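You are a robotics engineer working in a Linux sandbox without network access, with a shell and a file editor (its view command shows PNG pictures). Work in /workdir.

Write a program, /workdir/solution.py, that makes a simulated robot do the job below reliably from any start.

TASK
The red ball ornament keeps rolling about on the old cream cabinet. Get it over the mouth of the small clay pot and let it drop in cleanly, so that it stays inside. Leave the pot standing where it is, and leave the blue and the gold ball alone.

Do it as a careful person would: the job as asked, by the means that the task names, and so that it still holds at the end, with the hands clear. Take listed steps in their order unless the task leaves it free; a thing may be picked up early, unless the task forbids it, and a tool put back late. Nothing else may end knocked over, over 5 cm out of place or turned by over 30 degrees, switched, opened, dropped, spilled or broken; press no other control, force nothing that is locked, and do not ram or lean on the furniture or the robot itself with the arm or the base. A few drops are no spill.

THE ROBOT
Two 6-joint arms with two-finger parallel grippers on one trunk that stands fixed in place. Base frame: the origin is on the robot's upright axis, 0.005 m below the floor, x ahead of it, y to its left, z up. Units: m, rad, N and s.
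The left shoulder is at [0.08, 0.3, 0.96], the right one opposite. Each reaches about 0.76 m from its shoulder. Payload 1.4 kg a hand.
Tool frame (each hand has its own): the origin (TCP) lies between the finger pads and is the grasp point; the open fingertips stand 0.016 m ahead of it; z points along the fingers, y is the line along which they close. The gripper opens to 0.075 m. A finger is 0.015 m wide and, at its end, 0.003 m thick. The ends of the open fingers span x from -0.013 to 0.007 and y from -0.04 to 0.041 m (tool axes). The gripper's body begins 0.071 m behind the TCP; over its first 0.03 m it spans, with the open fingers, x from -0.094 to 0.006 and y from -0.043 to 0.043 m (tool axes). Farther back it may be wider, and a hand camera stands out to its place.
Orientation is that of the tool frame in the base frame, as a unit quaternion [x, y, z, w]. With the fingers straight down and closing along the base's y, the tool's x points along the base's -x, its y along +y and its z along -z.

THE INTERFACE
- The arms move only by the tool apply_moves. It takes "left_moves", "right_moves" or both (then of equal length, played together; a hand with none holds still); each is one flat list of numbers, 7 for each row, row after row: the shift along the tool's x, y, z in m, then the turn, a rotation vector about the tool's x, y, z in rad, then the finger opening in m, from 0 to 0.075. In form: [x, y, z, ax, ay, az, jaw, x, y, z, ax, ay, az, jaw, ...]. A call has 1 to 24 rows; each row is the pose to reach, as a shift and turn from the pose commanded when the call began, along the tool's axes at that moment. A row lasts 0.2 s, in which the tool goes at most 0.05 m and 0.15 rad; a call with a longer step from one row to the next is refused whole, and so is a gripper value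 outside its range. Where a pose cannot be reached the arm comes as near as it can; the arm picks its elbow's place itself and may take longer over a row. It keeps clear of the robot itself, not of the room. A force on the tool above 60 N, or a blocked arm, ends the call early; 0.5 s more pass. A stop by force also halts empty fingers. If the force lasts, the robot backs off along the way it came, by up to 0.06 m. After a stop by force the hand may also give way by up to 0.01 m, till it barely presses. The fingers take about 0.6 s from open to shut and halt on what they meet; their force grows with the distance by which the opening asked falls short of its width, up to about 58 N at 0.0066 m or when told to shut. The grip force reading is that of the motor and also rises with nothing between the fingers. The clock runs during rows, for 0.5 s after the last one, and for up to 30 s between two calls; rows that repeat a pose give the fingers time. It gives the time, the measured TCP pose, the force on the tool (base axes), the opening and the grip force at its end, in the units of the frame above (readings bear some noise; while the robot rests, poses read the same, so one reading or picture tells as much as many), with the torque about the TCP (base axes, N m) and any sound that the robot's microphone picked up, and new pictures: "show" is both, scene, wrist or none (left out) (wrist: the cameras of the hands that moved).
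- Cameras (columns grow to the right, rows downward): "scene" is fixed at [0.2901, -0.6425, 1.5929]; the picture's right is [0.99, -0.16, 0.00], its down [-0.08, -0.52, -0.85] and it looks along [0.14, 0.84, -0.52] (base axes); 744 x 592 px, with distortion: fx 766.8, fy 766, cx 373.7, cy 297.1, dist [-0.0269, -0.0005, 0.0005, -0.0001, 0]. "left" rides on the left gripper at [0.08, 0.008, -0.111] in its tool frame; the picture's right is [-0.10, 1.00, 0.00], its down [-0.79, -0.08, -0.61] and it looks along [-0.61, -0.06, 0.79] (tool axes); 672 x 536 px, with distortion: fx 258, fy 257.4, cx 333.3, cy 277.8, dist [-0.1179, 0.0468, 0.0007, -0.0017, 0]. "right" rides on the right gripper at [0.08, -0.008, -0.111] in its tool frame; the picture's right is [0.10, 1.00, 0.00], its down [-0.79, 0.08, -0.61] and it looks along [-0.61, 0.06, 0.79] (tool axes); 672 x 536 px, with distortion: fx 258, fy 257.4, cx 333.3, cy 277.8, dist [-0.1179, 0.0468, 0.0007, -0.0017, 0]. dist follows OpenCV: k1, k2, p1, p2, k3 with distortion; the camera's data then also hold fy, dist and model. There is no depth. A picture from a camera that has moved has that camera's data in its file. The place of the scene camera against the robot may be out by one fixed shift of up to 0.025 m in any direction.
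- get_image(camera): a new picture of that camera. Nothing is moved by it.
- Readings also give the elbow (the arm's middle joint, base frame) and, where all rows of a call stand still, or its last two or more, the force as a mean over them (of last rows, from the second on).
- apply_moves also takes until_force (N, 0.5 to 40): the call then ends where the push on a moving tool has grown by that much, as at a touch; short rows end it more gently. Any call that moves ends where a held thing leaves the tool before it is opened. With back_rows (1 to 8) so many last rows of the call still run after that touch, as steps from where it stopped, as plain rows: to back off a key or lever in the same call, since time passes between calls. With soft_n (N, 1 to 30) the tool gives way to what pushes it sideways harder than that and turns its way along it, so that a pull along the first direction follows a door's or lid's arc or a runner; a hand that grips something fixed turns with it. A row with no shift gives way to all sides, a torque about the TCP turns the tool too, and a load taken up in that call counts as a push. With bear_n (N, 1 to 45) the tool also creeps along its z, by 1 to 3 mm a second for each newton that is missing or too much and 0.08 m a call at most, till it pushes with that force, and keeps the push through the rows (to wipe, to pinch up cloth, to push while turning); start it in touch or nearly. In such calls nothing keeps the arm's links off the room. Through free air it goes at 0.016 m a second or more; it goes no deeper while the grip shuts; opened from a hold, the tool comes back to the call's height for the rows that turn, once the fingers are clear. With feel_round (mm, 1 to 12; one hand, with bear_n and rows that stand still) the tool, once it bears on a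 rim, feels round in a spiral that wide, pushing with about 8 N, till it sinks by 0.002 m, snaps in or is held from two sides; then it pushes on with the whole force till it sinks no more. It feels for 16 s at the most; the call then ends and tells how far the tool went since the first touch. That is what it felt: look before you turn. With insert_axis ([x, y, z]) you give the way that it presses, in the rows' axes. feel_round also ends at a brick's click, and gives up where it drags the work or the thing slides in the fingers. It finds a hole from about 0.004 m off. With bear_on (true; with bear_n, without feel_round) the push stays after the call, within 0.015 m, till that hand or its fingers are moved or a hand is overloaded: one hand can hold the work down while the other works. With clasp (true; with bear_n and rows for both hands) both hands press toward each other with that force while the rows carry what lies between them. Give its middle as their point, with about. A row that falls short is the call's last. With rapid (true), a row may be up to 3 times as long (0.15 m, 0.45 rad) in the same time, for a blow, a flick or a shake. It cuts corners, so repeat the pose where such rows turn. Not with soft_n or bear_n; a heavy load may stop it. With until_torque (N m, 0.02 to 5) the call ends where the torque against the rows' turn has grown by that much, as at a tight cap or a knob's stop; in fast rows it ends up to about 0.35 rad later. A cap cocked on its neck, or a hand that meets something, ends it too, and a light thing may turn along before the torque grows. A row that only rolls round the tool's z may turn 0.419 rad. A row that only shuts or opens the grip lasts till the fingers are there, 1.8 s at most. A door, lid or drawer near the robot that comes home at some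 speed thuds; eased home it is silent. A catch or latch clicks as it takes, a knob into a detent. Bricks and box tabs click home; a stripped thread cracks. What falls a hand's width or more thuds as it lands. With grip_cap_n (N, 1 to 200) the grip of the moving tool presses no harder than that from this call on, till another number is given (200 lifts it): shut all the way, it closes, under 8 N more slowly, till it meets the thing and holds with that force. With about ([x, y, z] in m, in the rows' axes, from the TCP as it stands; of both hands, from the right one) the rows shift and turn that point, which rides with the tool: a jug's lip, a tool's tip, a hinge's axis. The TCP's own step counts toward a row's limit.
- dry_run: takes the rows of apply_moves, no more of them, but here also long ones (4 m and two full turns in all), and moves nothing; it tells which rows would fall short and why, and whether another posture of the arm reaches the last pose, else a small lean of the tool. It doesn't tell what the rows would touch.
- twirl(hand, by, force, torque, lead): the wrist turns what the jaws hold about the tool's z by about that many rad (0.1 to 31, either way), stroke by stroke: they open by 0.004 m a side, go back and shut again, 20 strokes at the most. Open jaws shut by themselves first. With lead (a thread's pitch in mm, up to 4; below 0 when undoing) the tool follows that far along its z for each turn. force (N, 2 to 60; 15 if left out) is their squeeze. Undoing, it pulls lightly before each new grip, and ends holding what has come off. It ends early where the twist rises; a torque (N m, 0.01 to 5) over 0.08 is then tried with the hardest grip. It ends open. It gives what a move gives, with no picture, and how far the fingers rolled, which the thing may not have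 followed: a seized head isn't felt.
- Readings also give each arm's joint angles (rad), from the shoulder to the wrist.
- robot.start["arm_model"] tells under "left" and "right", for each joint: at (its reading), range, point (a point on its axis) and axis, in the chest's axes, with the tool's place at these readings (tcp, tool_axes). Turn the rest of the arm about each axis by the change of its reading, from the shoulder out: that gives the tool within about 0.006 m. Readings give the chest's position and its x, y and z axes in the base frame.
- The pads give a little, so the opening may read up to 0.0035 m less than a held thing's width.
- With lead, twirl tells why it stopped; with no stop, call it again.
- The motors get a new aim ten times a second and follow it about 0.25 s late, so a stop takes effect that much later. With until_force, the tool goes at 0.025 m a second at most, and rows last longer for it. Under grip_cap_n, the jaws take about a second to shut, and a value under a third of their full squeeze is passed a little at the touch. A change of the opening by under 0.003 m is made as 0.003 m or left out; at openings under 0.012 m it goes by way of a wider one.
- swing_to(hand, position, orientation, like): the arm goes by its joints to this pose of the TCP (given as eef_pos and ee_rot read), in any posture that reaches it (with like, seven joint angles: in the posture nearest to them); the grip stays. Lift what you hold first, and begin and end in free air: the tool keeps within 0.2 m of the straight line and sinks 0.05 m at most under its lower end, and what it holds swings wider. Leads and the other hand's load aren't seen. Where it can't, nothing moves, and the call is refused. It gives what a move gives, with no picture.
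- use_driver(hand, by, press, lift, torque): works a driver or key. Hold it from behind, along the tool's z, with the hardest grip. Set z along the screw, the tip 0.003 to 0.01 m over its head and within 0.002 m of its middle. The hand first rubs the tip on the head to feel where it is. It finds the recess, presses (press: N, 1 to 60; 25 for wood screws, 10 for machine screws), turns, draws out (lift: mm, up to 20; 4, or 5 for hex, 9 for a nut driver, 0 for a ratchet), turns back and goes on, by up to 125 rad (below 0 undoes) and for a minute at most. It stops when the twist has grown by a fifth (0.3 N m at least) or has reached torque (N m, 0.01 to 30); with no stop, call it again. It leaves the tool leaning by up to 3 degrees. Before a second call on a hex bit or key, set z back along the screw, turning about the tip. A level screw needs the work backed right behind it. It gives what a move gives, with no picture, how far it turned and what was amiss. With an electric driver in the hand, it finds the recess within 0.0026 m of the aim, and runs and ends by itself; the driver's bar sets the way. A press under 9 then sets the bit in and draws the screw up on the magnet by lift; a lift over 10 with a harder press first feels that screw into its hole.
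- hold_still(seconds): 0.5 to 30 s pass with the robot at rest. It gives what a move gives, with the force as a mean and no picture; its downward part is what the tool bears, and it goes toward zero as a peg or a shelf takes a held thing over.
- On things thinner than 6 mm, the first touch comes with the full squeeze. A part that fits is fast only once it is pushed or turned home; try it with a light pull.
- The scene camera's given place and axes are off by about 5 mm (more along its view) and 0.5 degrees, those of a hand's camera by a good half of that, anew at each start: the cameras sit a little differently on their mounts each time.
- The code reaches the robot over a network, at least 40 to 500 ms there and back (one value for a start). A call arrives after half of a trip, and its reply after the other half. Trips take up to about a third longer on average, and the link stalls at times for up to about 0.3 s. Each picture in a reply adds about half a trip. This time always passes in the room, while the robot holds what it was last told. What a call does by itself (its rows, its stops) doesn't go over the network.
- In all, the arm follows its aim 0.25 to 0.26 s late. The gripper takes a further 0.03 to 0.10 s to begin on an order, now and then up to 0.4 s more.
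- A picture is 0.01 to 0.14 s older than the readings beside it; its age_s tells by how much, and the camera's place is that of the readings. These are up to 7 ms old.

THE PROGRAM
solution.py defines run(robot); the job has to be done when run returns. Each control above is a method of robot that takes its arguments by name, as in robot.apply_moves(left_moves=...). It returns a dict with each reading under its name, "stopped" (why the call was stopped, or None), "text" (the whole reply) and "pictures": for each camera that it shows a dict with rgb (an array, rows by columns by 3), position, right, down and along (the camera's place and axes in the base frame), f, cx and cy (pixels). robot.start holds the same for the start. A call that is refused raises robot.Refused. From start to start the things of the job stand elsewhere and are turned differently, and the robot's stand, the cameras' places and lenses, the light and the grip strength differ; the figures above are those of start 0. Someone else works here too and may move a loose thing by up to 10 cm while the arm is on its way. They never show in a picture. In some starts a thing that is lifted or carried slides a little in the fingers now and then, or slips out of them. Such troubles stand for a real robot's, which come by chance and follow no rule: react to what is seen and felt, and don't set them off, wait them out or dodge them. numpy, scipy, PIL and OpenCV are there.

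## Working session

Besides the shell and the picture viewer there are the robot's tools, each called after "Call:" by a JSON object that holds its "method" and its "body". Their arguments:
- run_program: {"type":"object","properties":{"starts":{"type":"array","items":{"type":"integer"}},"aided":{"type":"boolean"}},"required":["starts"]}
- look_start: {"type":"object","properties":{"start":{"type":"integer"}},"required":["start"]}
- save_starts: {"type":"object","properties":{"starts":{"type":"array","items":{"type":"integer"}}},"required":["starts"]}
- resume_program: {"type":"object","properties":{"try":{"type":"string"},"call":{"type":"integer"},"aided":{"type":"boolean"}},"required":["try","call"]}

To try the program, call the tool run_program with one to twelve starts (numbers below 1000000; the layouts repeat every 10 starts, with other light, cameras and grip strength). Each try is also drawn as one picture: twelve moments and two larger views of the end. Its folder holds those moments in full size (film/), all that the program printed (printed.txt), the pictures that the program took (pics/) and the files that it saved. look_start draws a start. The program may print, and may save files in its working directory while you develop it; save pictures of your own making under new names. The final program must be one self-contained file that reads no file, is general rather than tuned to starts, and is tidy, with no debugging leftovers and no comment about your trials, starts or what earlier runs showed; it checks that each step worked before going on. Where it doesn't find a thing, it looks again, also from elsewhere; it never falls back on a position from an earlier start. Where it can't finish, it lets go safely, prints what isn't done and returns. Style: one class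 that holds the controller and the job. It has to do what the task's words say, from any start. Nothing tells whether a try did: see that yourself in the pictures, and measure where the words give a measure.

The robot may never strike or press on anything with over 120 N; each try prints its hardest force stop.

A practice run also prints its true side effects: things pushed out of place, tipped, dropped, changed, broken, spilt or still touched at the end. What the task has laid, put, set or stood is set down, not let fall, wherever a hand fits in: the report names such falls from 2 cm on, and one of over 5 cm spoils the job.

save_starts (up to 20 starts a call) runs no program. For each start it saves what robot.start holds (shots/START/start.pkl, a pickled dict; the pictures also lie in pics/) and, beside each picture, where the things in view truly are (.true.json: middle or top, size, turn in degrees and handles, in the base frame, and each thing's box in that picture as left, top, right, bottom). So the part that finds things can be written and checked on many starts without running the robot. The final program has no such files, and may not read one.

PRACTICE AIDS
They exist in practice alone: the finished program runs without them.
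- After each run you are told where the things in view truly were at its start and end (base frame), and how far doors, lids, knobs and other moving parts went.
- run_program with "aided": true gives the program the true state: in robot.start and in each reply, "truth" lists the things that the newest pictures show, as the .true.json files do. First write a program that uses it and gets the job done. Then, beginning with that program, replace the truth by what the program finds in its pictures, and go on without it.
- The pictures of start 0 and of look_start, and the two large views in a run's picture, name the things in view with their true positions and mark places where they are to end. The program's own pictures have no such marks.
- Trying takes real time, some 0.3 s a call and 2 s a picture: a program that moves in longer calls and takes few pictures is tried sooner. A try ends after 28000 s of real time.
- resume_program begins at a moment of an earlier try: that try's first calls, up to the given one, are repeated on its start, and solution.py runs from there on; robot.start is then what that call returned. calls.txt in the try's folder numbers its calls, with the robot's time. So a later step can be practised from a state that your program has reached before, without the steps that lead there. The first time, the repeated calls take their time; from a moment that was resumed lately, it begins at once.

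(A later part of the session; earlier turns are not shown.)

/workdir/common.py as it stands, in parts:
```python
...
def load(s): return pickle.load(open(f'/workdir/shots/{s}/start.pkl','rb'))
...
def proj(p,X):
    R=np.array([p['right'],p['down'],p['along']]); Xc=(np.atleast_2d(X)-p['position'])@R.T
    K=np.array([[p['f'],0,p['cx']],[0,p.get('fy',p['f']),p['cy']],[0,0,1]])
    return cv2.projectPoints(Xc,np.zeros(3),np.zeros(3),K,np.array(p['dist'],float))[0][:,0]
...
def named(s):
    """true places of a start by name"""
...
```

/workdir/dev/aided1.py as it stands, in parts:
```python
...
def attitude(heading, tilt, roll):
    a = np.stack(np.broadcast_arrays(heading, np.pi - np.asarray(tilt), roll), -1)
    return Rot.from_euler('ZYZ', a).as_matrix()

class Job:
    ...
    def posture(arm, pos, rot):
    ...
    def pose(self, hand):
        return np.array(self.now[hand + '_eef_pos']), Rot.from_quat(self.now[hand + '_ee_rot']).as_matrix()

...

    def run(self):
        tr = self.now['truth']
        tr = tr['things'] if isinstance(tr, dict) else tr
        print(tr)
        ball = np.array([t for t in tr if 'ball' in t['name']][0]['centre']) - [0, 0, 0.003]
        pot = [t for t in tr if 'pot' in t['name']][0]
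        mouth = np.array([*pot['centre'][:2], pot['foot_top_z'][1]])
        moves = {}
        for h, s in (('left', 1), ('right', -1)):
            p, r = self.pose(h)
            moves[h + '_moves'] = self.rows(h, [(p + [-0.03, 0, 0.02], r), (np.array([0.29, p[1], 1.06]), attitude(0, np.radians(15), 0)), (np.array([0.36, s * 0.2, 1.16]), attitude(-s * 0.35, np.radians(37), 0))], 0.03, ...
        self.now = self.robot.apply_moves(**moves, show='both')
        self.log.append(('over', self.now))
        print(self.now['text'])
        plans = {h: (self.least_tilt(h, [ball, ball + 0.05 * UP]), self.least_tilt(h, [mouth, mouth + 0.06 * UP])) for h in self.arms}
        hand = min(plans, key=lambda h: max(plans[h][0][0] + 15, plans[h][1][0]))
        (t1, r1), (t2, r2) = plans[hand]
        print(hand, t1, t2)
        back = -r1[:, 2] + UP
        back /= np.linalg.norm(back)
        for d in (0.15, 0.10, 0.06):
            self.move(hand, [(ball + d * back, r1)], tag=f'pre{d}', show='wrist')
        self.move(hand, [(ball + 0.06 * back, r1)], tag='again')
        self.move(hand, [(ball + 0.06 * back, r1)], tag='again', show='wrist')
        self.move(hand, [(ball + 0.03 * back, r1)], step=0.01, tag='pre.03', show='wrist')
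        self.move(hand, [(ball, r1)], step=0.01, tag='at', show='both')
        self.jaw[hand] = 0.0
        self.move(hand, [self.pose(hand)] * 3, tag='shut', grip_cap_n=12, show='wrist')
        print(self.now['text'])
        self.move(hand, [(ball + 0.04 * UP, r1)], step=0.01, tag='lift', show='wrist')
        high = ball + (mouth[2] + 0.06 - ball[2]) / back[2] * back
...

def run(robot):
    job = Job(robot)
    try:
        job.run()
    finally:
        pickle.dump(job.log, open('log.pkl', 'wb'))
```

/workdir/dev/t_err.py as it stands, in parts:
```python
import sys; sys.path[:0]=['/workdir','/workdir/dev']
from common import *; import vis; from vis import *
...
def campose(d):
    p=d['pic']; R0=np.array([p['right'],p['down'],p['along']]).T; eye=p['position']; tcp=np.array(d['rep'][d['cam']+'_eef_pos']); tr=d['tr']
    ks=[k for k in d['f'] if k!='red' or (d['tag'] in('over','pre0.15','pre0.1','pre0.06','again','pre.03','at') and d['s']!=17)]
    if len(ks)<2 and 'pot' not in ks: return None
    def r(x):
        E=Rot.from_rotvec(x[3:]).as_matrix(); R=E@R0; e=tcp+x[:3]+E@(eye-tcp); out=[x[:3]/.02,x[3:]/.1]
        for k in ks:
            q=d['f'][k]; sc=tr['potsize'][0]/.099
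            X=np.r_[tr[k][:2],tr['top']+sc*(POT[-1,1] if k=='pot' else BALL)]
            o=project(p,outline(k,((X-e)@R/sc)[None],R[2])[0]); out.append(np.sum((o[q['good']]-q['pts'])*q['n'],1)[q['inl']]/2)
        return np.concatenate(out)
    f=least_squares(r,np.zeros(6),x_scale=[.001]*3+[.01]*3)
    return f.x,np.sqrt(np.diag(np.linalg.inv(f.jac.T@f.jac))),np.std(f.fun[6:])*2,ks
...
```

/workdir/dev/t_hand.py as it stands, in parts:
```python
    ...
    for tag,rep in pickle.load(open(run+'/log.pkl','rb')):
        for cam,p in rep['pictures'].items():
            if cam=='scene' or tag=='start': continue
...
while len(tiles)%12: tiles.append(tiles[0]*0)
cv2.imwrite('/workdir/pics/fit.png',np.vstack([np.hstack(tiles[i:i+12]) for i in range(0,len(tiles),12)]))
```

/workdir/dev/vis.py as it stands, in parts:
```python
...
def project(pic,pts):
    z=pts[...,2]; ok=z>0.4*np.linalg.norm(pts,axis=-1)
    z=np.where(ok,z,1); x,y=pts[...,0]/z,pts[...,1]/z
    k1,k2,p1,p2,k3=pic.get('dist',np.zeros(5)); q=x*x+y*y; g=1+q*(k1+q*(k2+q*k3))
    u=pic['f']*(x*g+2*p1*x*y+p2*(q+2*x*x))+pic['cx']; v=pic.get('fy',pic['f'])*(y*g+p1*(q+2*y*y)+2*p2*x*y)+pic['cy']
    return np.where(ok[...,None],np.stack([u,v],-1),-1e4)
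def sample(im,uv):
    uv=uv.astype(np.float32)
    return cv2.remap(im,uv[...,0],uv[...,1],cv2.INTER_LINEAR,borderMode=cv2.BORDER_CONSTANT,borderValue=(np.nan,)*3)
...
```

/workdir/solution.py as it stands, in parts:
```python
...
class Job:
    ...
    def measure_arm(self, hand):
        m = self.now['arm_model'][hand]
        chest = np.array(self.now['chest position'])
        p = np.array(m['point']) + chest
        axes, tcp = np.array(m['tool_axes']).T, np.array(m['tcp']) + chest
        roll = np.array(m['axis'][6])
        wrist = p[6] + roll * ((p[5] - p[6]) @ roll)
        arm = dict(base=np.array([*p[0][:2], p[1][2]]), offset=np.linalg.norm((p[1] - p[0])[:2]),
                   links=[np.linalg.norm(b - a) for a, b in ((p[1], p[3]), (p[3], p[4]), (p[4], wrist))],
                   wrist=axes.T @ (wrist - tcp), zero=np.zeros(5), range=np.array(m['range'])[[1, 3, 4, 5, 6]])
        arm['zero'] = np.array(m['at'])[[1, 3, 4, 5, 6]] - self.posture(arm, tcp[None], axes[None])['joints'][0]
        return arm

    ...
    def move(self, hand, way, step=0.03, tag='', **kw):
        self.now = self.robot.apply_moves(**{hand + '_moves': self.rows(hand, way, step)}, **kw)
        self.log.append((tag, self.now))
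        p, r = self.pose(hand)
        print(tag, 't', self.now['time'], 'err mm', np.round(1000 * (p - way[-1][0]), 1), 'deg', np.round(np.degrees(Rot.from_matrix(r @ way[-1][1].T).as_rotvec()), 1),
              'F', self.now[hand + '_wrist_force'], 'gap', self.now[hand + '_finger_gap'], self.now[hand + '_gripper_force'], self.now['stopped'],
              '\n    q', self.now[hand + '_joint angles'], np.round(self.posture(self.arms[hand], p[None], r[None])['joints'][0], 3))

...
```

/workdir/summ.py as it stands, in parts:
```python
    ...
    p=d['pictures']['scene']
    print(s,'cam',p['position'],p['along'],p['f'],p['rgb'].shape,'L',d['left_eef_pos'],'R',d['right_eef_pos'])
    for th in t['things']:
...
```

```bash
cd /workdir; grep -A1 -E '^(pre|again|at|shut)' runs/002_start1/printed.txt | cut -c1-120; grep -h '^again' runs/003*/printed.txt | cut -c1-90 | awk 'NR%2==0'
python3 - <<'E'
s=open('dev/aided1.py').read()
a=s.index("    def run(self):"); b=s.index("def run(robot):")
s=s[:a]+'''    def run(self):
        h='left'
        p, r = self.pose(h)
        R=attitude(-0.3,np.radians(48),0)
        self.cmd=(p,r); rec=[]
        def go(q,s,step=0.03,tag='',hold=0):
            real=self.pose; self.pose=lambda h:self.cmd
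            rows=self.rows(h,[(q,s)]*(1+hold),step); self.pose=real
            self.now=self.robot.apply_moves(left_moves=rows); self.cmd=(q,s)
            m,mr=self.pose(h)
            J=lambda a,b:self.posture(self.arms[h],a[None],b[None])['joints'][0]
            rec.append(f"{tag:8s} t {self.now['time']} err {np.round(1000*(m-q),1)} dq {np.round(1000*(J(m,mr)-J(q,s)))} q {np.round(J(q,s)[:3],3)} F {self.now['left_wrist_force']}")
        go(p+[-0.03,0,0.02],r); go(np.array([0.29,0.3,1.06]),attitude(0,0.26,0))
        c=np.array([0.56,0.14,1.05])
        go(c,R,tag='arrive')
        for i in range(3): go(c,R,tag='stay',hold=3)
        for d in (-5,-10,-15,-20,-30,-40,-40,-40,-35,-30,-25,-20,-10,0,0): go(c+[0,0,d/1000],R,0.01,f'z{d}')
        for d in (-5,-10,-20,-40,-40,-35,-30,-20,0): go(c+[d/1000,0,0],R,0.01,f'x{d}')
        for d in (5,10,20,15,10,5,0): go(c+[0,d/1000,0],R,0.01,f'y{d}')
        open('rec.txt','w').write('\\n'.join(rec))

'''+s[b:]
open('solution.py','w').write(s)
E
```

```text
pre0.15 t 6.7 err mm [-2.4  5.4  3.9] deg [-0.1 -0.   1. ] F [-10.1, -2.7, -5.3] gap 0.0749 0.0 None 
    q [0.309, 0.585, 0.0, 0.908, 0.796, 1.567, -0.005] [ 0.584  0.908  0.794  1.59  -0.006]
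pre0.1 t 7.8 err mm [2.4 1.1 8.2] deg [ 0.3 -1.1  0.1] F [-6.1, -1.9, -1.3] gap 0.0749 0.0 None 
    q [0.3, 0.637, 0.0, 1.004, 0.627, 1.573, -0.002] [ 6.370e-01  1.004e+00  6.260e-01  1.584e+00 -1.000e-03]
pre0.06 t 8.8 err mm [ 0.8 -0.8  0.5] deg [ 0.1  0.1 -0.2] F [-6.0, -0.8, 0.1] gap 0.0749 0.1 None 
    q [0.298, 0.709, 0.0, 1.047, 0.532, 1.573, 0.002] [0.71  1.045 0.533 1.585 0.002]
again t 9.7 err mm [ 0.3 -0.5 -0.4] deg [-0.   0.1 -0.2] F [0.2, 0.8, 2.3] gap 0.0749 0.1 None 
    q [0.298, 0.709, 0.0, 1.051, 0.527, 1.574, 0.003] [0.708 1.051 0.529 1.582 0.002]
again t 10.6 err mm [-0.4 -0.6 -7. ] deg [-0.1  0.4 -0.1] F [-11.2, -2.6, -2.5] gap 0.0749 0.1 None 
    q [0.298, 0.709, 0.0, 1.073, 0.511, 1.573, 0.002] [7.080e-01 1.075e+00 5.100e-01 1.583e+00 1.000e-03]
pre.03 t 11.8 err mm [-0.2 -0.5  6. ] deg [ 0.2 -0.5 -0.2] F [-4.7, -0.6, -0.4] gap 0.0749 0.0 None 
    q [0.298, 0.759, 0.0, 1.056, 0.464, 1.573, 0.002] [0.757 1.058 0.462 1.583 0.002]
at t 13.2 err mm [-0.9 -0.5 -2.5] deg [-0.   0.3 -0.2] F [-3.3, 0.0, 0.7] gap 0.0749 0.1 None 
    q [0.298, 0.84, 0.0, 1.047, 0.405, 1.573, 0.002] [0.839 1.048 0.404 1.582 0.003]
shut t 15.9 err mm [3.5 1.3 0.1] deg [ 0.1 -0.4 -0. ] F [-1.9, 0.1, -0.2] gap 0.0523 7.5 None 
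    q [0.3, 0.852, 0.0, 1.03, 0.403, 1.574, 0.002] [0.853 1.027 0.405 1.581 0.003]
again t 11.3 err mm [ 0.3  0.  -2.6] deg [ 0.   0.2 -0.2] F [-2.6, -1.3, -0.8] gap 0.075 0
again t 10.1 err mm [-0.4  0.7 -0.4] deg [-0.1  0.1  0.2] F [-4.0, -2.7, -3.2] gap 0.075 0
again t 10.9 err mm [0.7 0.1 2.1] deg [-0.1 -0.6 -0. ] F [3.7, -1.2, 1.5] gap 0.075 0.1 No
again t 11.7 err mm [ 0.6  0.9 -6. ] deg [0.4 0.5 0.3] F [1.2, -0.1, -0.3] gap 0.0751 0.0 
again t 10.6 err mm [-0.7 -0.4 -8.4] deg [-0.3  0.5 -0. ] F [-7.5, -2.3, -2.4] gap 0.075 0
again t 9.8 err mm [-0.8 -0.8 -0.4] deg [ 0.1 -0.3  0.1] F [-5.6, -3.1, -3.4] gap 0.075 0.
again t 11.2 err mm [-0.7 -0.5 -3.2] deg [-0.1  0.4 -0.2] F [-5.2, -2.1, -1.6] gap 0.0749 
again t 9.9 err mm [0.7 0.6 6.1] deg [ 0.2 -0.8 -0. ] F [-4.9, -1.5, -2.8] gap 0.075 0.1 N
again t 10.6 err mm [-0.2  0.2  1.1] deg [-0.1 -0.   0.2] F [6.5, -3.0, 3.7] gap 0.075 0.0
again t 10.5 err mm [ 0.8  0.1 -1.1] deg [-0.1 -0.1  0. ] F [9.3, -5.8, 3.5] gap 0.075 0.0
again t 11.0 err mm [-0.4  0.1 -4.5] deg [-0.2  0.4 -0. ] F [-4.2, -1.5, -1.1] gap 0.075 0
again t 12.6 err mm [ 0.1 -0.2 -2.7] deg [-0.2  0.2  0.3] F [-1.1, 0.2, 0.8] gap 0.0749 0.
```

Call:
{"method": "run_program", "body": {"starts": [1], "aided": true}}

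```text
start 1: the program ran to its end; ended at 36 s after 37 calls; force stops 0; side effects: none; picture: runs/006_start1/film.png
truly, at the start (base frame, m): ball ornament middle [0.653, -0.117, 0.931], turned 30.0 degrees; clay pot middle [0.568, -0.289, 0.947], turned 134.0 degrees; old cabinet right drawer middle [0.561, -0.171, 0.756], slid to 0.0 (shut 0.0, open 0.38); old cabinet left drawer middle [0.578, 0.208, 0.756], slid to 0.0 (shut 0.0, open 0.38); ball ornament middle [0.549, 0.007, 0.931], turned 177.0 degrees; ball ornament middle [0.719, -0.224, 0.931], turned 177.0 degrees
truly, at the end (base frame, m): ball ornament middle [0.653, -0.117, 0.931], turned 30.0 degrees; clay pot middle [0.568, -0.289, 0.947], turned 134.0 degrees; ball ornament middle [0.549, 0.007, 0.931], turned 177.0 degrees; tote lid middle [0.835, 0.131, 1.032], turned 177.0 degrees; small tote middle [0.844, 0.131, 1.109], turned 177.0 degrees; small tote middle [0.835, 0.131, 0.967], turned 177.0 degrees; old cabinet left drawer middle [0.578, 0.208, 0.756], slid to 0.0 (shut 0.0, open 0.38); old cabinet right drawer middle [0.561, -0.171, 0.756], slid to 0.0 (shut 0.0, open 0.38); tote lid middle [0.844, 0.131, 1.171], turned 177.0 degrees; ball ornament middle [0.719, -0.224, 0.931], turned 177.0 degrees
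truly, parts that move: old cabinet right drawer slides from 0 (shut) to 380 (open) mm: 0 at the start, 0 to 0 on the way, 0 at the end; old cabinet left drawer slides from 0 (shut) to 380 (open) mm: 0 at the start, 0 to 0 on the way, 0 at the end
```

```bash
cd /workdir; cat $(ls -d runs/*_start1 | tail -1)/rec.txt
```

```text
         t 1.0 err [ 3.2 -0.3 -0.6] dq [11. -9. -4. -0. -1.] q [-0.004  2.129  1.012] F [3.5, -0.3, 0.0]
         t 2.8 err [ 0.  -0.9 -3.5] dq [ 8.  8. -2. -4. -1.] q [-0.179  1.652  1.41 ] F [0.7, 0.4, 0.0]
arrive   t 5.6 err [-1.5  2.6  1.3] dq [-6.  1.  8.  3. -8.] q [0.418 1.224 0.662] F [-9.7, 3.9, -5.2]
stay     t 7.0 err [-1.4  2.6  1.6] dq [-6.  1.  7.  3. -7.] q [0.418 1.224 0.662] F [-5.1, 2.3, -2.6]
stay     t 8.3 err [-1.4  2.6  1.6] dq [-6.  1.  7.  3. -7.] q [0.418 1.224 0.662] F [-6.1, 1.4, -1.9]
stay     t 9.7 err [-1.4  2.6  1.6] dq [-6.  1.  7.  3. -7.] q [0.418 1.224 0.662] F [-5.9, 1.9, -2.2]
z-5      t 10.5 err [0.5 2.1 7.2] dq [ -4. -18.  13.   3.  -8.] q [0.415 1.249 0.64 ] F [6.1, -0.7, 2.9]
z-10     t 11.3 err [0.  2.1 4.7] dq [  0. -20.  20.   3.  -7.] q [0.412 1.274 0.619] F [2.5, -0.4, 1.5]
z-15     t 12.1 err [0.2 1.8 3.2] dq [  3. -19.  19.   3.  -6.] q [0.409 1.297 0.598] F [1.8, -0.9, 2.3]
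z-20     t 12.9 err [0.1 1.9 1.6] dq [  5. -17.  19.   2.  -6.] q [0.407 1.32  0.577] F [3.3, -1.2, 3.5]
z-30     t 13.9 err [0.3 1.8 0.5] dq [  7. -17.  20.   2.  -7.] q [0.404 1.363 0.536] F [3.2, -1.6, 2.3]
z-40     t 14.9 err [1.4 1.8 1. ] dq [  9. -21.  19.   4.  -5.] q [0.403 1.404 0.496] F [3.4, -0.8, 2.2]
z-40     t 15.6 err [1.2 1.6 0.9] dq [  8. -20.  18.   4.  -6.] q [0.403 1.404 0.496] F [2.8, -0.1, 2.4]
z-40     t 16.4 err [1.2 1.6 0.9] dq [  8. -20.  18.   4.  -6.] q [0.403 1.404 0.496] F [2.5, -0.5, 1.8]
z-35     t 17.2 err [ 0.2  1.9 -5.2] dq [ 7.  3.  1.  3. -6.] q [0.404 1.384 0.516] F [-2.5, 0.8, -2.8]
z-30     t 18.0 err [ 0.6  1.6 -5.1] dq [ 8.  4. -2.  4. -6.] q [0.404 1.363 0.536] F [-3.5, 0.7, -2.6]
z-25     t 18.8 err [ 0.9  1.6 -3.2] dq [ 5.  3. -3.  2. -6.] q [0.405 1.342 0.556] F [-2.8, 2.0, -2.5]
z-20     t 19.6 err [ 0.7  1.9 -3.3] dq [ 5.  1.  0.  4. -6.] q [0.407 1.32  0.577] F [-7.4, 3.4, -4.5]
z-10     t 20.5 err [ 0.2  1.9 -1.8] dq [ 0.  5. -2.  2. -6.] q [0.412 1.274 0.619] F [-5.6, 2.1, -3.2]
z0       t 21.5 err [-0.2  2.1  2. ] dq [-6.  3. -1.  3. -5.] q [0.418 1.224 0.662] F [-7.0, 3.0, -4.1]
z0       t 22.3 err [-0.2  2.1  1.9] dq [-6.  3. -1.  3. -5.] q [0.418 1.224 0.662] F [-5.7, 1.5, -4.4]
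x-5      t 23.1 err [ 2.8  1.5 -2.1] dq [ 15. -17.   9.   0.  -4.] q [0.397 1.254 0.653] F [4.9, -0.3, 2.3]
x-10     t 23.9 err [ 2.1  1.4 -6. ] dq [ 21. -17.  16.  -3.  -1.] q [0.376 1.283 0.645] F [10.8, -4.0, 4.9]
x-20     t 24.9 err [ 2.1  1.2 -5.5] dq [ 20. -16.  14.  -5.   2.] q [0.336 1.339 0.63 ] F [9.6, -2.4, 4.3]
x-40     t 26.1 err [ 1.7  0.7 -5.4] dq [ 19. -13.  12.  -5.   3.] q [0.258 1.44  0.606] F [5.6, -1.3, 2.0]
x-40     t 26.9 err [ 1.7  0.8 -5.5] dq [ 18. -12.  12.  -5.   4.] q [0.258 1.44  0.606] F [3.9, -1.8, 2.0]
x-35     t 27.6 err [-1.9  1.1 -2.9] dq [ 1.  2. 10. -6.  4.] q [0.277 1.416 0.611] F [-3.0, 2.6, -2.0]
x-30     t 28.4 err [-0.9 -0.8  2. ] dq [-5.  2. -1. -2.  1.] q [0.296 1.391 0.617] F [2.4, -1.2, 0.6]
x-20     t 29.4 err [-1.8 -0.4  1.3] dq [-10.  11.  -5.   3.  -4.] q [0.336 1.339 0.63 ] F [-4.6, 0.4, -1.4]
x0       t 30.6 err [-0.8 -0.8  1.5] dq [-7.  9. -8.  4. -6.] q [0.418 1.224 0.662] F [-7.9, 2.7, -5.1]
y5       t 31.4 err [ 0.7 -1.2  1.7] dq [-0. -2. -4.  4. -6.] q [0.411 1.234 0.659] F [1.4, -0.6, 0.1]
y10      t 32.2 err [ 1.7 -2.2  1.8] dq [  5. -10.  -1.   5.  -7.] q [0.405 1.243 0.656] F [2.2, -0.9, 1.5]
y20      t 33.0 err [ 2.2 -1.3 -3.9] dq [ 15. -10.   2.   4.  -4.] q [0.393 1.26  0.651] F [9.5, -4.8, 4.4]
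y15      t 33.7 err [ 1.4  1.4 -4.4] dq [10. -2.  1. -2.  1.] q [0.399 1.252 0.654] F [-0.3, -0.3, -1.3]
y10      t 34.5 err [ 0.1  1.8 -3.9] dq [ 2.  9. -4. -7.  7.] q [0.405 1.243 0.656] F [0.8, 1.9, -0.2]
y5       t 35.3 err [-1.1  1.3 -2.3] dq [-3. 11. -3. -5.  6.] q [0.411 1.234 0.659] F [0.0, 1.7, -0.5]
y0       t 36.1 err [-1.1  1.3  1.3] dq [-8.  8. -2. -7.  6.] q [0.418 1.224 0.662] F [-5.1, 1.9, -3.7]
```

```bash
cd /workdir; cat > dev/t_mount.py <<'E'
import sys; sys.path[:0]=['/workdir','/workdir/dev']
from common import *; from vis import *
P=[]
for s in range(60):
    d=load(s)
    for h in('left','right'):
        p=d['pictures'][h];R=Rot.from_quat(d[h+'_ee_rot']).as_matrix();t=np.array(d[h+'_eef_pos'])
        P.append((s,h,p,R.T@(p['position']-t),R.T@np.array([p['right'],p['down'],p['along']]).T,np.log(cv2.GaussianBlur(p['rgb'].astype(np.float32).mean(2),(0,0),1)+8)))
zs=np.array([.012,.004,-.004,-.012,-.02,-.028])
outer=np.c_[0*zs+.006,.0405+(.016-zs)*.3,zs]; inner=np.c_[-.011-.65*(.012-zs),0*zs+.0375,zs]
E_=np.vstack([outer,inner]); sg=np.r_[np.ones(6),-np.ones(6)]
def both(E): return np.vstack([E,E*[1,-1,1]]),np.r_[sg,-sg]
def fit(q,E):
    s,h,p,o,Rc,L=q; X,n=both(E); best=np.zeros(3)
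    g=np.stack(np.meshgrid(*[np.arange(-6,7)]*3),-1).reshape(-1,3)
    for step,w in((.002,3),(.0005,1.5)):
        t=best+step*g; u=project(p,(X-o-t[:,None])@Rc); du=np.c_[n*w,0*n]
        sc=np.tanh(2*(sample(L,u+du)-sample(L,u-du))).mean(1)-(t**2).sum(1)*200; best=t[np.nanargmax(sc)]
    return best,np.nanmax(sc)
sh=np.zeros((len(P),3))
for it in range(4):
    offs=[]
    for q,t in zip(P,sh):
        s,h,p,o,Rc,L=q; X,n=both(E_); d=np.arange(-.008,.008,.0002)*(1 if it==0 else .4)
        v=sample(L,project(p,(X[:,None]+(n[:,None]*d)[...,None]*[0,1,0]-o-t)@Rc)); offs.append(d[2:-2][(v[:,4:]-v[:,:-4]).argmax(1)])
    offs=np.array(offs); m=np.median(offs,0); E_[:,1]+=sg*(m[:12]+m[12:])/2
    r=[fit(q,E_) for q in P]; sh=np.array([a for a,b in r]); sc=np.array([b for a,b in r])
    print('mean',np.round(sh.mean(0)*1000,1),'sd',np.round(sh.std(0)*1000,1),'max',np.round(abs(sh).max(0)*1000,1),'score',np.round(np.percentile(sc,[0,5,50]),2),'asym',np.round(abs(m[:12]-m[12:]).max()*1000,1))
    keep=sh.copy(); sh=sh-np.median(sh,0)
print(np.round(E_,4).tolist())
tiles=[]
for i in list(np.argsort(sc)[:4])+list(np.argsort(-np.linalg.norm(keep,axis=1))[:4]):
    s,h,p,o,Rc,L=P[i]; im=p['rgb'][:,:,::-1].copy()
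    for u in project(p,(both(E_)[0]-o-keep[i])@Rc): cv2.circle(im,tuple(np.int32(np.round(u))),1,(0,255,0),-1)
    im=im[215:350,160:510].copy(); cv2.putText(im,f'{s}{h[0]} {np.round(keep[i]*1000)} {sc[i]:.2f}',(0,12),0,.45,(0,0,255),1); tiles.append(im)
cv2.imwrite('/workdir/pics/fit.png',np.vstack([np.hstack(tiles[:4]),np.hstack(tiles[4:])]))
log=pickle.load(open('/workdir/runs/003_start17/log.pkl','rb'))
for tag,r in log[:7]:
    if r.get('truth'): print(tag,r['time'],r['truth'][0]['centre'],r['truth'][0]['tilt'],r['left_eef_pos'])
E
python3 dev/t_mount.py; grep -hi -E 'sound|heard|thud' runs/00[23]*/printed.txt | sort | uniq -c
```

```text
mean [-0.2  0.5  1.5] sd [2.9 2.2 3.9] max [ 7.5 10.5 15. ] score [0.47 0.49 0.67] asym 2.7
mean [ 0.2  0.5 -0.5] sd [2.9 2.3 3.8] max [ 8.  10.5 15. ] score [0.47 0.51 0.69] asym 1.6
mean [ 0.2  0.5 -0.5] sd [2.9 2.3 3.8] max [ 8.  10.5 15. ] score [0.46 0.51 0.69] asym 1.5
mean [ 0.3  0.5 -0.6] sd [2.9 2.3 3.7] max [ 8.  10.5 15. ] score [0.46 0.51 0.69] asym 1.5
[[0.006, 0.0408, 0.012], [0.006, 0.0422, 0.004], [0.006, 0.0437, -0.004], [0.006, 0.0452, -0.012], [0.006, 0.0486, -0.02], [0.006, 0.0519, -0.028], [-0.011, 0.0384, 0.012], [-0.0162, 0.0381, 0.004], [-0.0214, 0.038, -0.004], [-0.0266, 0.038, -0.012], [-0.0318, 0.038, -0.02], [-0.037, 0.0381, -0.028]]
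start 0.0 [0.516, 0.046, 0.921] 0 [0.3034, 0.3007, 0.8879]
over 4.3 [0.516, 0.046, 0.921] 0 [0.357, 0.2005, 1.157]
pre0.15 6.8 [0.516, 0.046, 0.921] 0 [0.4799, 0.0738, 1.0813]
pre0.1 8.3 [0.516, 0.046, 0.921] 0 [0.4913, 0.0574, 1.0144]
pre0.06 9.6 [0.539, 0.094, 0.922] 8 [0.5048, 0.0505, 0.9775]
again 10.7 [0.538, 0.078, 0.913] 112 [0.5024, 0.0523, 0.9702]
again 11.7 [0.538, 0.078, 0.913] 112 [0.5044, 0.0537, 0.9703]
```

View /workdir/pics/fit.png

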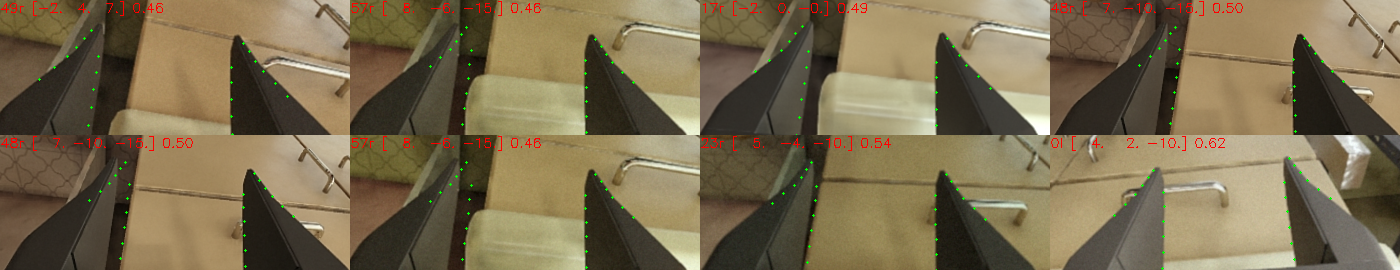

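```bash
cd /workdir; cat > core.py <<'E'
"""Drop the red ball ornament into the clay pot.

The balls and the pot are found by colour, and their outlines are fitted to the
edges in the pictures. A Kalman filter joins these sightings into the places and
sizes of the things, the height of the cabinet top and the error of each camera
and hand. The hand is steered by its own camera onto the ball and over the pot.
"""
import itertools

import cv2
import numpy as np
from scipy.optimize import least_squares
from scipy.spatial.transform import Rotation

UP = np.array([0.0, 0.0, 1.0])
SIDE = {"left": 1, "right": -1}
OTHER = {"left": "right", "right": "left"}
THINGS = ("pot", "blue", "gold", "red")

# Shapes at size 1; the real sizes and the height of the top are measured.
BALL_RADIUS = 0.0255
HANGER = 0.015
POT_PROFILE = np.array([[0.0321, 0.0], [0.0449, 0.071], [0.0486, 0.071], [0.0495, 0.0929]])
POT_RADIUS, POT_HEIGHT = POT_PROFILE[-1]
POT_WALL = 0.0065

# The space in front of the robot that is searched.
SEARCH_X, SEARCH_Y = (0.33, 1.0), (-0.48, 0.58)
SEARCH_HEIGHT, SEARCH_SPREAD = 0.9, 0.03

OPEN = 0.075
GRIP_FORCE = 10
GRIP_POINT = np.array([-0.005, 0.0, 0.002])

# The hand as spheres in tool axes: x, y, z, radius and the clearance wanted.
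# A finger's y counts from its pad.
FINGER = np.array([
    [0.003, 0.0015, 0.013, 0.003, 0.006], [-0.009, 0.0015, 0.013, 0.003, 0.006],
    [0.003, 0.0025, 0.0, 0.003, 0.008], [-0.016, 0.0025, 0.0, 0.003, 0.008],
    [0.002, 0.004, -0.014, 0.0045, 0.01], [-0.024, 0.004, -0.014, 0.0045, 0.01],
    [-0.001, 0.008, -0.03, 0.008, 0.015], [-0.032, 0.008, -0.03, 0.008, 0.015],
    [-0.006, 0.014, -0.052, 0.015, 0.02], [-0.033, 0.014, -0.052, 0.015, 0.02],
    [-0.06, 0.014, -0.055, 0.015, 0.02], [-0.083, 0.014, -0.058, 0.015, 0.02]])
BODY = np.array(
    [[x, y, -0.085, 0.022, 0.03] for x in (-0.012, -0.045, -0.078) for y in (-0.027, 0.027)]
    + [[-0.044, 0.0, z, 0.035, 0.03] for z in (-0.13, -0.17)]
    + [[x, 0.005, -0.123, 0.012, 0.03] for x in (0.01, 0.035, 0.06)]
    + [[0.088, 0.009, -0.122, 0.017, 0.03]])
# Outline of an open finger as the hand's camera sees it: x, y, z and the way out along y.
FINGER_EDGE = np.array([
    [0.006, 0.0408, 0.012, 1], [0.006, 0.0422, 0.004, 1], [0.006, 0.0437, -0.004, 1],
    [0.006, 0.0452, -0.012, 1], [0.006, 0.0486, -0.02, 1], [0.006, 0.0519, -0.028, 1],
    [-0.011, 0.0384, 0.012, -1], [-0.0162, 0.0381, 0.004, -1], [-0.0214, 0.038, -0.004, -1],
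    [-0.0266, 0.038, -0.012, -1], [-0.0318, 0.038, -0.02, -1], [-0.037, 0.0381, -0.028, -1]])

# Poses of the left hand (the right one mirrors them): x, y, height over the top, heading, tilt.
PARKED = (0.27, 0.3, 0.04, 0.0, 0.0)
LOOKOUTS = ((0.36, 0.2, 0.255, -0.35, 0.66), (0.46, 0.3, 0.26, -0.05, 0.8), (0.45, 0.1, 0.26, -0.5, 0.85))


def unit(v):
    return v / np.maximum(np.linalg.norm(v, axis=-1, keepdims=True), 1e-12)


def dot(a, b):
    return np.sum(a * b, axis=-1)


def ramp(v, zero, one):
    return np.clip((v - zero) / (one - zero), 0, 1)


def grid(*axes):
    return np.stack(np.meshgrid(*axes), -1).reshape(-1, len(axes))


def turned(vector):
    return Rotation.from_rotvec(vector).as_matrix()


def turn_between(a, b):
    return Rotation.from_matrix(a.T @ b).as_rotvec()


def attitude(heading, tilt, roll=0.0):
    """Tool axes with the fingers leaning from straight down toward a heading."""
    angles = np.stack(np.broadcast_arrays(heading, np.pi - tilt, roll), -1)
    return Rotation.from_euler("ZYZ", angles).as_matrix()


def interpolate(poses, step):
    """Positions and axes in even steps along a chain of poses, without the first."""
    positions, axes = [], []
    for (p0, r0), (p1, r1) in zip(poses, poses[1:]):
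        turn = turn_between(r0, r1)
        count = 1 + int(max(np.linalg.norm(p1 - p0) / step, np.linalg.norm(turn) / 0.1))
        part = np.arange(1, count + 1)[:, None] / count
        positions.append(p0 + part * (p1 - p0))
        axes.append(r0 @ turned(part * turn))
    return np.concatenate(positions), np.concatenate(axes)


def project(picture, points):
    """Pixels of points in camera axes; what is not ahead lands far outside the picture."""
    ahead = points[..., 2] > 0.4 * np.linalg.norm(points, axis=-1)
    depth = np.where(ahead, points[..., 2], 1)
    x, y = points[..., 0] / depth, points[..., 1] / depth
    k1, k2, p1, p2, k3 = picture.get("dist", np.zeros(5))
    q = x * x + y * y
    gain = 1 + q * (k1 + q * (k2 + q * k3))
    u = picture["f"] * (x * gain + 2 * p1 * x * y + p2 * (q + 2 * x * x)) + picture["cx"]
    v = picture.get("fy", picture["f"]) * (y * gain + p1 * (q + 2 * y * y) + 2 * p2 * x * y) + picture["cy"]
    return np.where(ahead[..., None], np.stack([u, v], -1), -1e4)


def sample(image, pixels):
    """Image values at a table of pixels; NaN outside the picture."""
    pixels = pixels.astype(np.float32)
    return cv2.remap(image, pixels[..., 0], pixels[..., 1], cv2.INTER_LINEAR, borderValue=(np.nan,) * 3)


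class BallIntoPot:
    """The controller and the job."""

    def __init__(self, robot):
        self.robot = robot
        self.now = dict(robot.start)
        self.arm = {hand: self.measure_arm(hand) for hand in SIDE}
        self.command = {hand: self.reading(hand) for hand in SIDE}
        self.jaw = dict.fromkeys(SIDE, OPEN)
        self.mount = {hand: np.zeros(3) for hand in SIDE}
        self.finger_views = {hand: [] for hand in SIDE}
        self.pictures = {}
        self.white = {}
        self.known = set()
        self.seen = set()
        self.hand = "left"
        self.held = None  # the ball's middle in tool axes while it is in the hand
        self.start_filter()
        for camera, picture in robot.start["pictures"].items():
            self.keep_picture(camera, picture)

    # ---- The estimate of where everything is

    def start_filter(self):
        """State: the top's height; x, y and size of each thing; shift and turn of each camera."""
        parts = {"top": ([SEARCH_HEIGHT], [SEARCH_SPREAD]), "scene": ([0] * 6, [0.015] * 3 + [0.008] * 3)}
        parts.update({hand: ([0] * 6, [0.007] * 3 + [0.05] * 3) for hand in SIDE})
        parts.update({thing: ([np.mean(SEARCH_X), 0, 1], [0.5, 0.5, 0.015]) for thing in THINGS})
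        self.slot, mean, spread = {}, [], []
        for name, (values, spreads) in parts.items():
            self.slot[name] = len(mean) + np.arange(len(values))
            mean += values
            spread += spreads
        self.state = np.array(mean, float)
        self.covariance = np.diag(np.square(spread))
        sizes = [self.slot[thing][2] for thing in THINGS]
        self.covariance[np.ix_(sizes, sizes)] += 0.04 ** 2

    def loosen(self, slots, spread):
        self.covariance[slots, slots] += np.square(spread)

    @property
    def top(self):
        return self.state[0]

    def size(self, thing):
        return self.state[self.slot[thing][2]]

    def place(self, thing, state=None):
        """The middle of a ball, or of the pot's mouth."""
        state = self.state if state is None else state
        x, y, size = state[self.slot[thing]]
        return np.array([x, y, state[0] + size * (POT_HEIGHT if thing == "pot" else BALL_RADIUS)])

    def reading(self, hand):
        return np.array(self.now[hand + "_eef_pos"]), Rotation.from_quat(self.now[hand + "_ee_rot"]).as_matrix()

    def corrected(self, name, position, axes, state=None):
        """The real pose that goes with a pose as it is read."""
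        error = (self.state if state is None else state)[self.slot[name]]
        return position + error[:3], axes @ turned(error[3:])

    def as_read(self, hand, position, axes):
        error = self.state[self.slot[hand]]
        return position - error[:3], axes @ turned(-error[3:])

    def pose(self, hand):
        return self.corrected(hand, *self.reading(hand))

    def eye(self, camera, state=None):
        """Place and axes of a camera when it took its newest picture."""
        picture = self.pictures[camera]
        position, axes = self.corrected(camera, *picture["carrier"], state)
        return position + axes @ (picture["offset"] + self.mount.get(camera, 0)), axes @ picture["axes"]

    def fuse(self, camera, thing, fit, moved):
        """Take a sighting into the estimate, unless it contradicts it."""
        def miss(state):
            position, axes = self.eye(camera, state)
            centre = (self.place(thing, state) - position) @ axes / state[self.slot[thing][2]]
            return np.r_[centre, fit["lean"] @ axes[2]] - fit["pose"]

        covariance, state = self.covariance.copy(), self.state
        if moved:
            covariance[self.slot[thing][:2], self.slot[thing][:2]] += 0.3 ** 2
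        for _ in range(3):
            error = miss(state)
            slope = np.array([miss(state + step) - error for step in 1e-5 * np.eye(len(state))]).T / 1e-5
            surprise = -error - slope @ (self.state - state)
            weight = np.linalg.inv(slope @ covariance @ slope.T + fit["noise"])
            gain = covariance @ slope.T @ weight
            state = self.state + gain @ surprise
        if surprise @ weight @ surprise > 20:
            return False
        keep = np.eye(len(state)) - gain @ slope
        self.state, self.covariance = state, keep @ covariance @ keep.T + gain @ fit["noise"] @ gain.T
        return True

    # ---- Seeing

    def keep_picture(self, camera, picture):
        """Store a picture with the pose of what carries the camera, and its place on that."""
        position = np.array(picture["position"])
        axes = np.array([picture["right"], picture["down"], picture["along"]]).T
        origin, frame = self.reading(camera) if camera in SIDE else (position, axes)
        self.pictures[camera] = dict(
            picture, carrier=(origin, frame), offset=(position - origin) @ frame, axes=frame.T @ axes,
            smooth=cv2.GaussianBlur(np.asarray(picture["rgb"], np.float32), (0, 0), 0.8))

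    def fit_mount(self, hand):
        """Find how the camera sits on the hand from the outline of the open fingers."""
        picture, views = self.pictures[hand], self.finger_views[hand]
        views.append(np.log(picture["smooth"].mean(2) + 8))
        light = np.mean(views, 0)
        edge = np.vstack([FINGER_EDGE, FINGER_EDGE * [1, -1, 1, -1]])
        best = np.zeros(3)
        for step, width in ((0.002, 3), (0.0005, 1.5)):
            shifts = best + step * grid(*[np.arange(-6, 7)] * 3)
            pixels = project(picture, (edge[:, :3] - picture["offset"] - shifts[:, None]) @ picture["axes"])
            out = edge[:, 3:] * [width, 0]
            contrast = np.tanh(2 * (sample(light, pixels + out) - sample(light, pixels - out))).mean(1)
            best = shifts[np.argmax(np.nan_to_num(contrast) - 200 * dot(shifts, shifts))]
        self.mount[hand] = best

    def sort_colours(self, camera):
        """How well each pixel matches each thing, with the cabinet top as white."""
        picture = self.pictures[camera]
        red, green, blue = np.log(picture["smooth"] + 8).transpose(2, 0, 1)
        tones = np.dstack([red - green, green - blue, green])
        position, axes = self.eye(camera)
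        spots = grid(np.arange(0.4, 0.85, 0.015), np.arange(-0.35, 0.4, 0.015), [self.top])
        top = sample(tones, project(picture, (spots - position) @ axes)[None])[0]
        top = top[np.abs(top[:, 0]) < 0.2]
        if len(top) > 20:
            self.white[camera] = np.median(top[top[:, 2] >= np.median(top[:, 2])], 0)
        white = self.white.get(camera, (0.0, 0.1))
        warm, yellow = tones[..., 0] - white[0], tones[..., 1] - white[1]
        gold = ramp(yellow - 1.3 * warm, 0.15, 0.4) * ramp(warm, 0.04, 0.12)
        picture["warm"] = warm
        picture["match"] = {
            "red": ramp(warm, 0.55, 1.05) * ramp(warm - yellow, -0.2, 0.1),
            "blue": ramp(-warm - yellow, 0.4, 0.7) * ramp(-yellow, 0.1, 0.2),
            "pot": ramp(warm, 0.1, 0.22) * ramp(warm, 1.25, 0.95) * (1 - gold),
            "gold": gold}

    @staticmethod
    def outline(thing, centres, up):
        """Points round the outline of a thing of size 1 at each centre, in camera axes."""
        centres = centres[:, None]
        if thing != "pot":
            across = unit(np.cross(centres, up))
            over = unit(np.cross(centres, across))
            radius = BALL_RADIUS / np.sqrt(np.maximum(1 - BALL_RADIUS ** 2 / dot(centres, centres), 0.1))
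            angle = np.linspace(0, 2 * np.pi, 40, endpoint=False)[:, None]
            return centres + radius[..., None] * (np.cos(angle) * across + np.sin(angle) * over)
        high = -centres @ up
        level = -centres - high[..., None] * up
        toward = unit(level)

        def grazing(low, upper):
            radius = low[0] + (high + POT_HEIGHT - low[1]) * (upper[0] - low[0]) / (upper[1] - low[1])
            return np.arccos(np.clip(radius / np.linalg.norm(level, axis=-1), -1, 0.99))

        foot, neck, collar, rim = POT_PROFILE
        body_angle, collar_angle = grazing(foot, neck), grazing(collar, rim)
        side = np.vstack([np.linspace(foot, neck, 11)[1:9], np.linspace(collar, rim, 5)[1:4]])
        side_angle = np.hstack([body_angle.repeat(8, 1), collar_angle.repeat(3, 1)])
        part = np.linspace(0.02, 0.98, 20)
        rim_angle = collar_angle + 2 * part * (np.pi * (high > 0) - collar_angle)
        angle = np.hstack([body_angle * np.linspace(-0.95, 0.95, 12), side_angle, rim_angle, -side_angle[:, ::-1]])
        profile = np.vstack([[foot] * 12, side, [rim] * 20, side[::-1]])
        outward = np.cos(angle)[..., None] * toward + np.sin(angle)[..., None] * np.cross(up, toward)
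        return centres + profile[:, :1] * outward + (profile[:, 1:] - POT_HEIGHT) * up

    def colour_score(self, picture, thing, centres, up):
        """High where the thing's colour fills its outline and ends there."""
        ring = project(picture, self.outline(thing, centres, up)[:, ::2])
        middle = ring.mean(1, keepdims=True)
        core, inside, outside = (
            sample(picture["match"][thing], middle + k * (ring - middle)) for k in (0.45, 0.85, 1.2))
        return np.nan_to_num((core + inside) / 2 - 0.8 * inside * np.nan_to_num(outside, nan=0.5)).mean(1)

    def find(self, camera, thing, places, step):
        """Fit the thing to the best of the given places (base frame); None if it is at none."""
        picture = self.pictures[camera]
        position, axes = self.eye(camera)
        centres, up = (places - position) @ axes, axes[2]
        middles = project(picture, centres - (thing == "pot") * 0.3 * POT_HEIGHT * up)
        likely = sample(cv2.blur(picture["match"][thing], (7, 7)), middles[None])[0] > 0.25
        centres = centres[likely & (np.linalg.norm(centres, axis=1) > 0.07)]
        if not len(centres):
            return None
        centres = centres[np.argsort(-self.colour_score(picture, thing, centres, up))[:8]]
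        for part in (0.6, 0.4, 0.2):
            near = centres[:, None] + part * step * grid(*[[-1, 0, 1]] * 3)
            scores = self.colour_score(picture, thing, near.reshape(-1, 3), up).reshape(len(near), -1)
            centres = near[np.arange(len(near)), scores.argmax(1)]
        if scores.max() < 0.4:
            return None
        return self.fit_edges(picture, thing, centres[scores.max(1).argmax()], up)

    @staticmethod
    def edges_near(picture, thing, ring, reach):
        """Across each point of an outline, the sharpest edge at which the thing's colour ends."""
        along = unit(np.roll(ring, -1, 0) - np.roll(ring, 1, 0))
        normal = along[:, ::-1] * [1, -1]
        normal *= np.sign(dot(normal, ring - ring.mean(0)))[:, None]
        offsets = np.arange(-reach - 4, reach + 4.1, 0.5)
        lines = ring[:, None] + offsets[:, None] * normal[:, None]
        match, colour = sample(picture["match"][thing], lines), sample(picture["smooth"], lines)
        fall = (match[:, :-16] + match[:, 4:-12] - match[:, 12:-4] - match[:, 16:]) / 2
        ends = np.nan_to_num(ramp(fall, 0.15, 0.5))
        sharp = np.nan_to_num(np.linalg.norm(colour[:, 9:-7] - colour[:, 7:-9], axis=2))
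        rows, best = np.arange(len(ring)), (sharp * ends)[:, 1:-1].argmax(1) + 1
        before, peak, after = (sharp[rows, best + k] for k in (-1, 0, 1))
        found = (ends[rows, best] > 0.5) & (peak >= np.maximum(before, after)) & (peak > 3)
        offset = offsets[8:-8][best] + 0.25 * (before - after) / np.minimum(before - 2 * peak + after, -1e-6)
        return found, (ring + offset[:, None] * normal)[found], normal[found]

    def fit_edges(self, picture, thing, centre, up):
        """The centre and lean (camera axes, size 1) that put the outline on the picture's edges."""
        across = unit(np.cross(up, centre))
        lean = np.array([across, np.cross(up, across)])

        def ring(pose):
            return project(picture, self.outline(thing, pose[None, :3], unit(up + pose[3:] @ lean))[0])

        def misses(pose):
            return np.r_[dot(ring(pose)[found] - points, normals), 5 * pose[3:]]

        pose = np.r_[centre, 0, 0]
        pixels = picture["f"] * (POT_RADIUS if thing == "pot" else BALL_RADIUS) / np.linalg.norm(centre)
        for reach in (int(0.25 * pixels) + 2, int(0.1 * pixels) + 2, 3):
            found, points, normals = self.edges_near(picture, thing, ring(pose), reach)
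            if found.sum() < 12:
                return None
            slack = max(0.5, 0.012 * pixels, reach / 8)
            pose = least_squares(misses, pose, loss="cauchy", f_scale=slack, max_nfev=15,
                                 x_scale=[0.001] * 3 + [0.02] * 2).x
        error = misses(pose)
        close = np.r_[np.abs(error[:-2]) < 2 * slack, True, True]
        support = (close.sum() - 2) / len(found)
        score = self.colour_score(picture, thing, pose[None, :3], unit(up + pose[3:] @ lean))[0]
        if support < 0.35 or score < 0.45:
            return None
        slope = np.array([misses(pose + step) - error for step in 1e-6 * np.eye(5)])[:, close] / 1e-6
        noise = (1.2 / support) ** 2 * np.linalg.inv(slope @ slope.T) + np.diag([0, 0, 0, 0.01, 0.01]) ** 2
        noise[:3, :3] += 0.01 ** 2 * np.outer(pose[:3], pose[:3]) + 0.0005 ** 2 * np.eye(3)
        return {"pose": pose, "lean": lean, "noise": noise, "support": support,
                "sure": support > 0.55 and score > 0.6}

    def search_places(self, thing, everywhere):
        place = self.place(thing)
        spread = 0.015 if self.known else SEARCH_SPREAD
        places = grid(np.arange(*SEARCH_X, 0.015), np.arange(*SEARCH_Y, 0.015), place[2] + spread * np.arange(-1, 2))
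        return places if everywhere else places[np.linalg.norm(places - place, axis=1) < 0.14]

    def see(self, camera, picture, everywhere=False):
        """Update the estimate from a new picture."""
        self.keep_picture(camera, picture)
        if camera in SIDE and self.now[camera + "_finger_gap"] > OPEN - 0.001 and len(self.finger_views[camera]) < 4:
            self.fit_mount(camera)
        self.sort_colours(camera)
        self.loosen(self.slot["red"][:2], 0.01)
        self.loosen(self.slot["pot"][:2], 0.001)
        fits = {}
        for thing in THINGS:
            if (everywhere or thing in self.known) and (thing != "red" or self.held is None):
                fit = self.find(camera, thing, self.search_places(thing, everywhere), 0.015)
                if fit:
                    fits[thing] = fit
        for thing in sorted(fits, key=lambda name: (name == "red", -fits[name]["support"])):
            fit = fits[thing]
            may_move = fit["sure"] or thing == "red"
            if self.fuse(camera, thing, fit, False) or (may_move and self.fuse(camera, thing, fit, True)):
                self.known.add(thing)
                self.seen.add(thing)
        if self.held is not None and camera == self.hand:
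            self.see_held_ball()

    def see_held_ball(self):
        position, axes = self.pose(self.hand)
        span = np.arange(-0.04, 0.041, 0.01)
        fit = self.find(self.hand, "red", position + grid(span, [0.0], span) @ axes.T, 0.01)
        if fit and fit["sure"]:
            picture = self.pictures[self.hand]
            held = picture["offset"] + self.mount[self.hand] + picture["axes"] @ fit["pose"][:3] * self.size("red")
            if np.linalg.norm(held) < 0.05:
                self.held = held
                self.seen.add("red")

    def look(self, *cameras, everywhere=False):
        self.seen = set()
        for camera in cameras:
            reply = self.robot.get_image(camera=camera)
            self.now.update(reply)
            self.see(camera, reply["pictures"][camera], everywhere)

    def shows_ball_in_pot(self, camera):
        """Whether the newest picture has the ball's red where it would lie, seen through the mouth."""
        picture = self.pictures[camera]
        position, axes = self.eye(camera)
        mouth, size = self.place("pot"), self.size("pot")

        def area(points):
            pixels = project(picture, points)
            return cv2.fillPoly(np.zeros(picture["warm"].shape, np.uint8), [np.int32(pixels)], 1) > 0

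        angle = np.linspace(0, 2 * np.pi, 24)
        rim = mouth + size * (POT_RADIUS - POT_WALL) * np.c_[np.cos(angle), np.sin(angle), 0 * angle]
        ball = mouth + (BALL_RADIUS * self.size("red") - size * (POT_HEIGHT - POT_WALL)) * UP
        opening = area((rim - position) @ axes)
        disc = area(self.outline("red", ((ball - position) @ axes)[None], axes[2])[0])
        inside, wall = picture["warm"][opening & disc], picture["warm"][opening & ~disc]
        if min(len(inside), len(wall)) < 60:
            return False
        return np.percentile(inside, 70) > max(0.85, np.median(wall) + 0.3)

    # ---- Reach and clearance

    def measure_arm(self, hand):
        """Link lengths and joint ranges from the robot's own model."""
        model, chest = self.now["arm_model"][hand], np.array(self.now["chest position"])
        foot, shoulder, _, elbow, knuckle, swing, roll = np.array(model["point"]) + chest
        axes, tcp = np.array(model["tool_axes"]).T, np.array(model["tcp"]) + chest
        wrist = roll + axes[:, 2] * dot(swing - roll, axes[:, 2])
        joints = [1, 3, 4, 5, 6]
        arm = {"base": np.r_[foot[:2], shoulder[2]], "offset": np.linalg.norm((shoulder - foot)[:2]),
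               "links": np.linalg.norm(np.diff([shoulder, elbow, knuckle, wrist], axis=0), axis=1),
               "wrist": (wrist - tcp) @ axes}
        zero = np.array(model["at"])[joints] - self.posture(arm, tcp[None], axes[None])[0][0]
        arm["range"] = np.array(model["range"])[joints] - zero[:, None]
        return arm

    @staticmethod
    def posture(arm, positions, axes):
        """For tool poses: the joint angles, the reach to spare and points on the wrist and forearm."""
        upper, fore, last = arm["links"]
        wrist = positions + axes @ arm["wrist"]
        out = unit((wrist - arm["base"]) * [1, 1, 0])
        side = np.cross(UP, out)
        swing = np.clip(dot(axes[:, :, 2], side), -1, 1)
        link = unit(axes[:, :, 2] - swing[:, None] * side)
        knuckle, shoulder = wrist - last * link, arm["base"] + arm["offset"] * out
        far, high = dot(knuckle - shoulder, out), (knuckle - shoulder)[:, 2]
        span = np.hypot(far, high)
        bend = np.arccos(np.clip((span ** 2 - upper ** 2 - fore ** 2) / (2 * upper * fore), -1, 1))
        lean = np.arctan2(far, high) - np.arctan2(fore * np.sin(bend), upper + fore * np.cos(bend))
        pitch = np.arctan2(dot(link, out), link[:, 2]) % (2 * np.pi) - lean - bend
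        back = np.cross(link, side)
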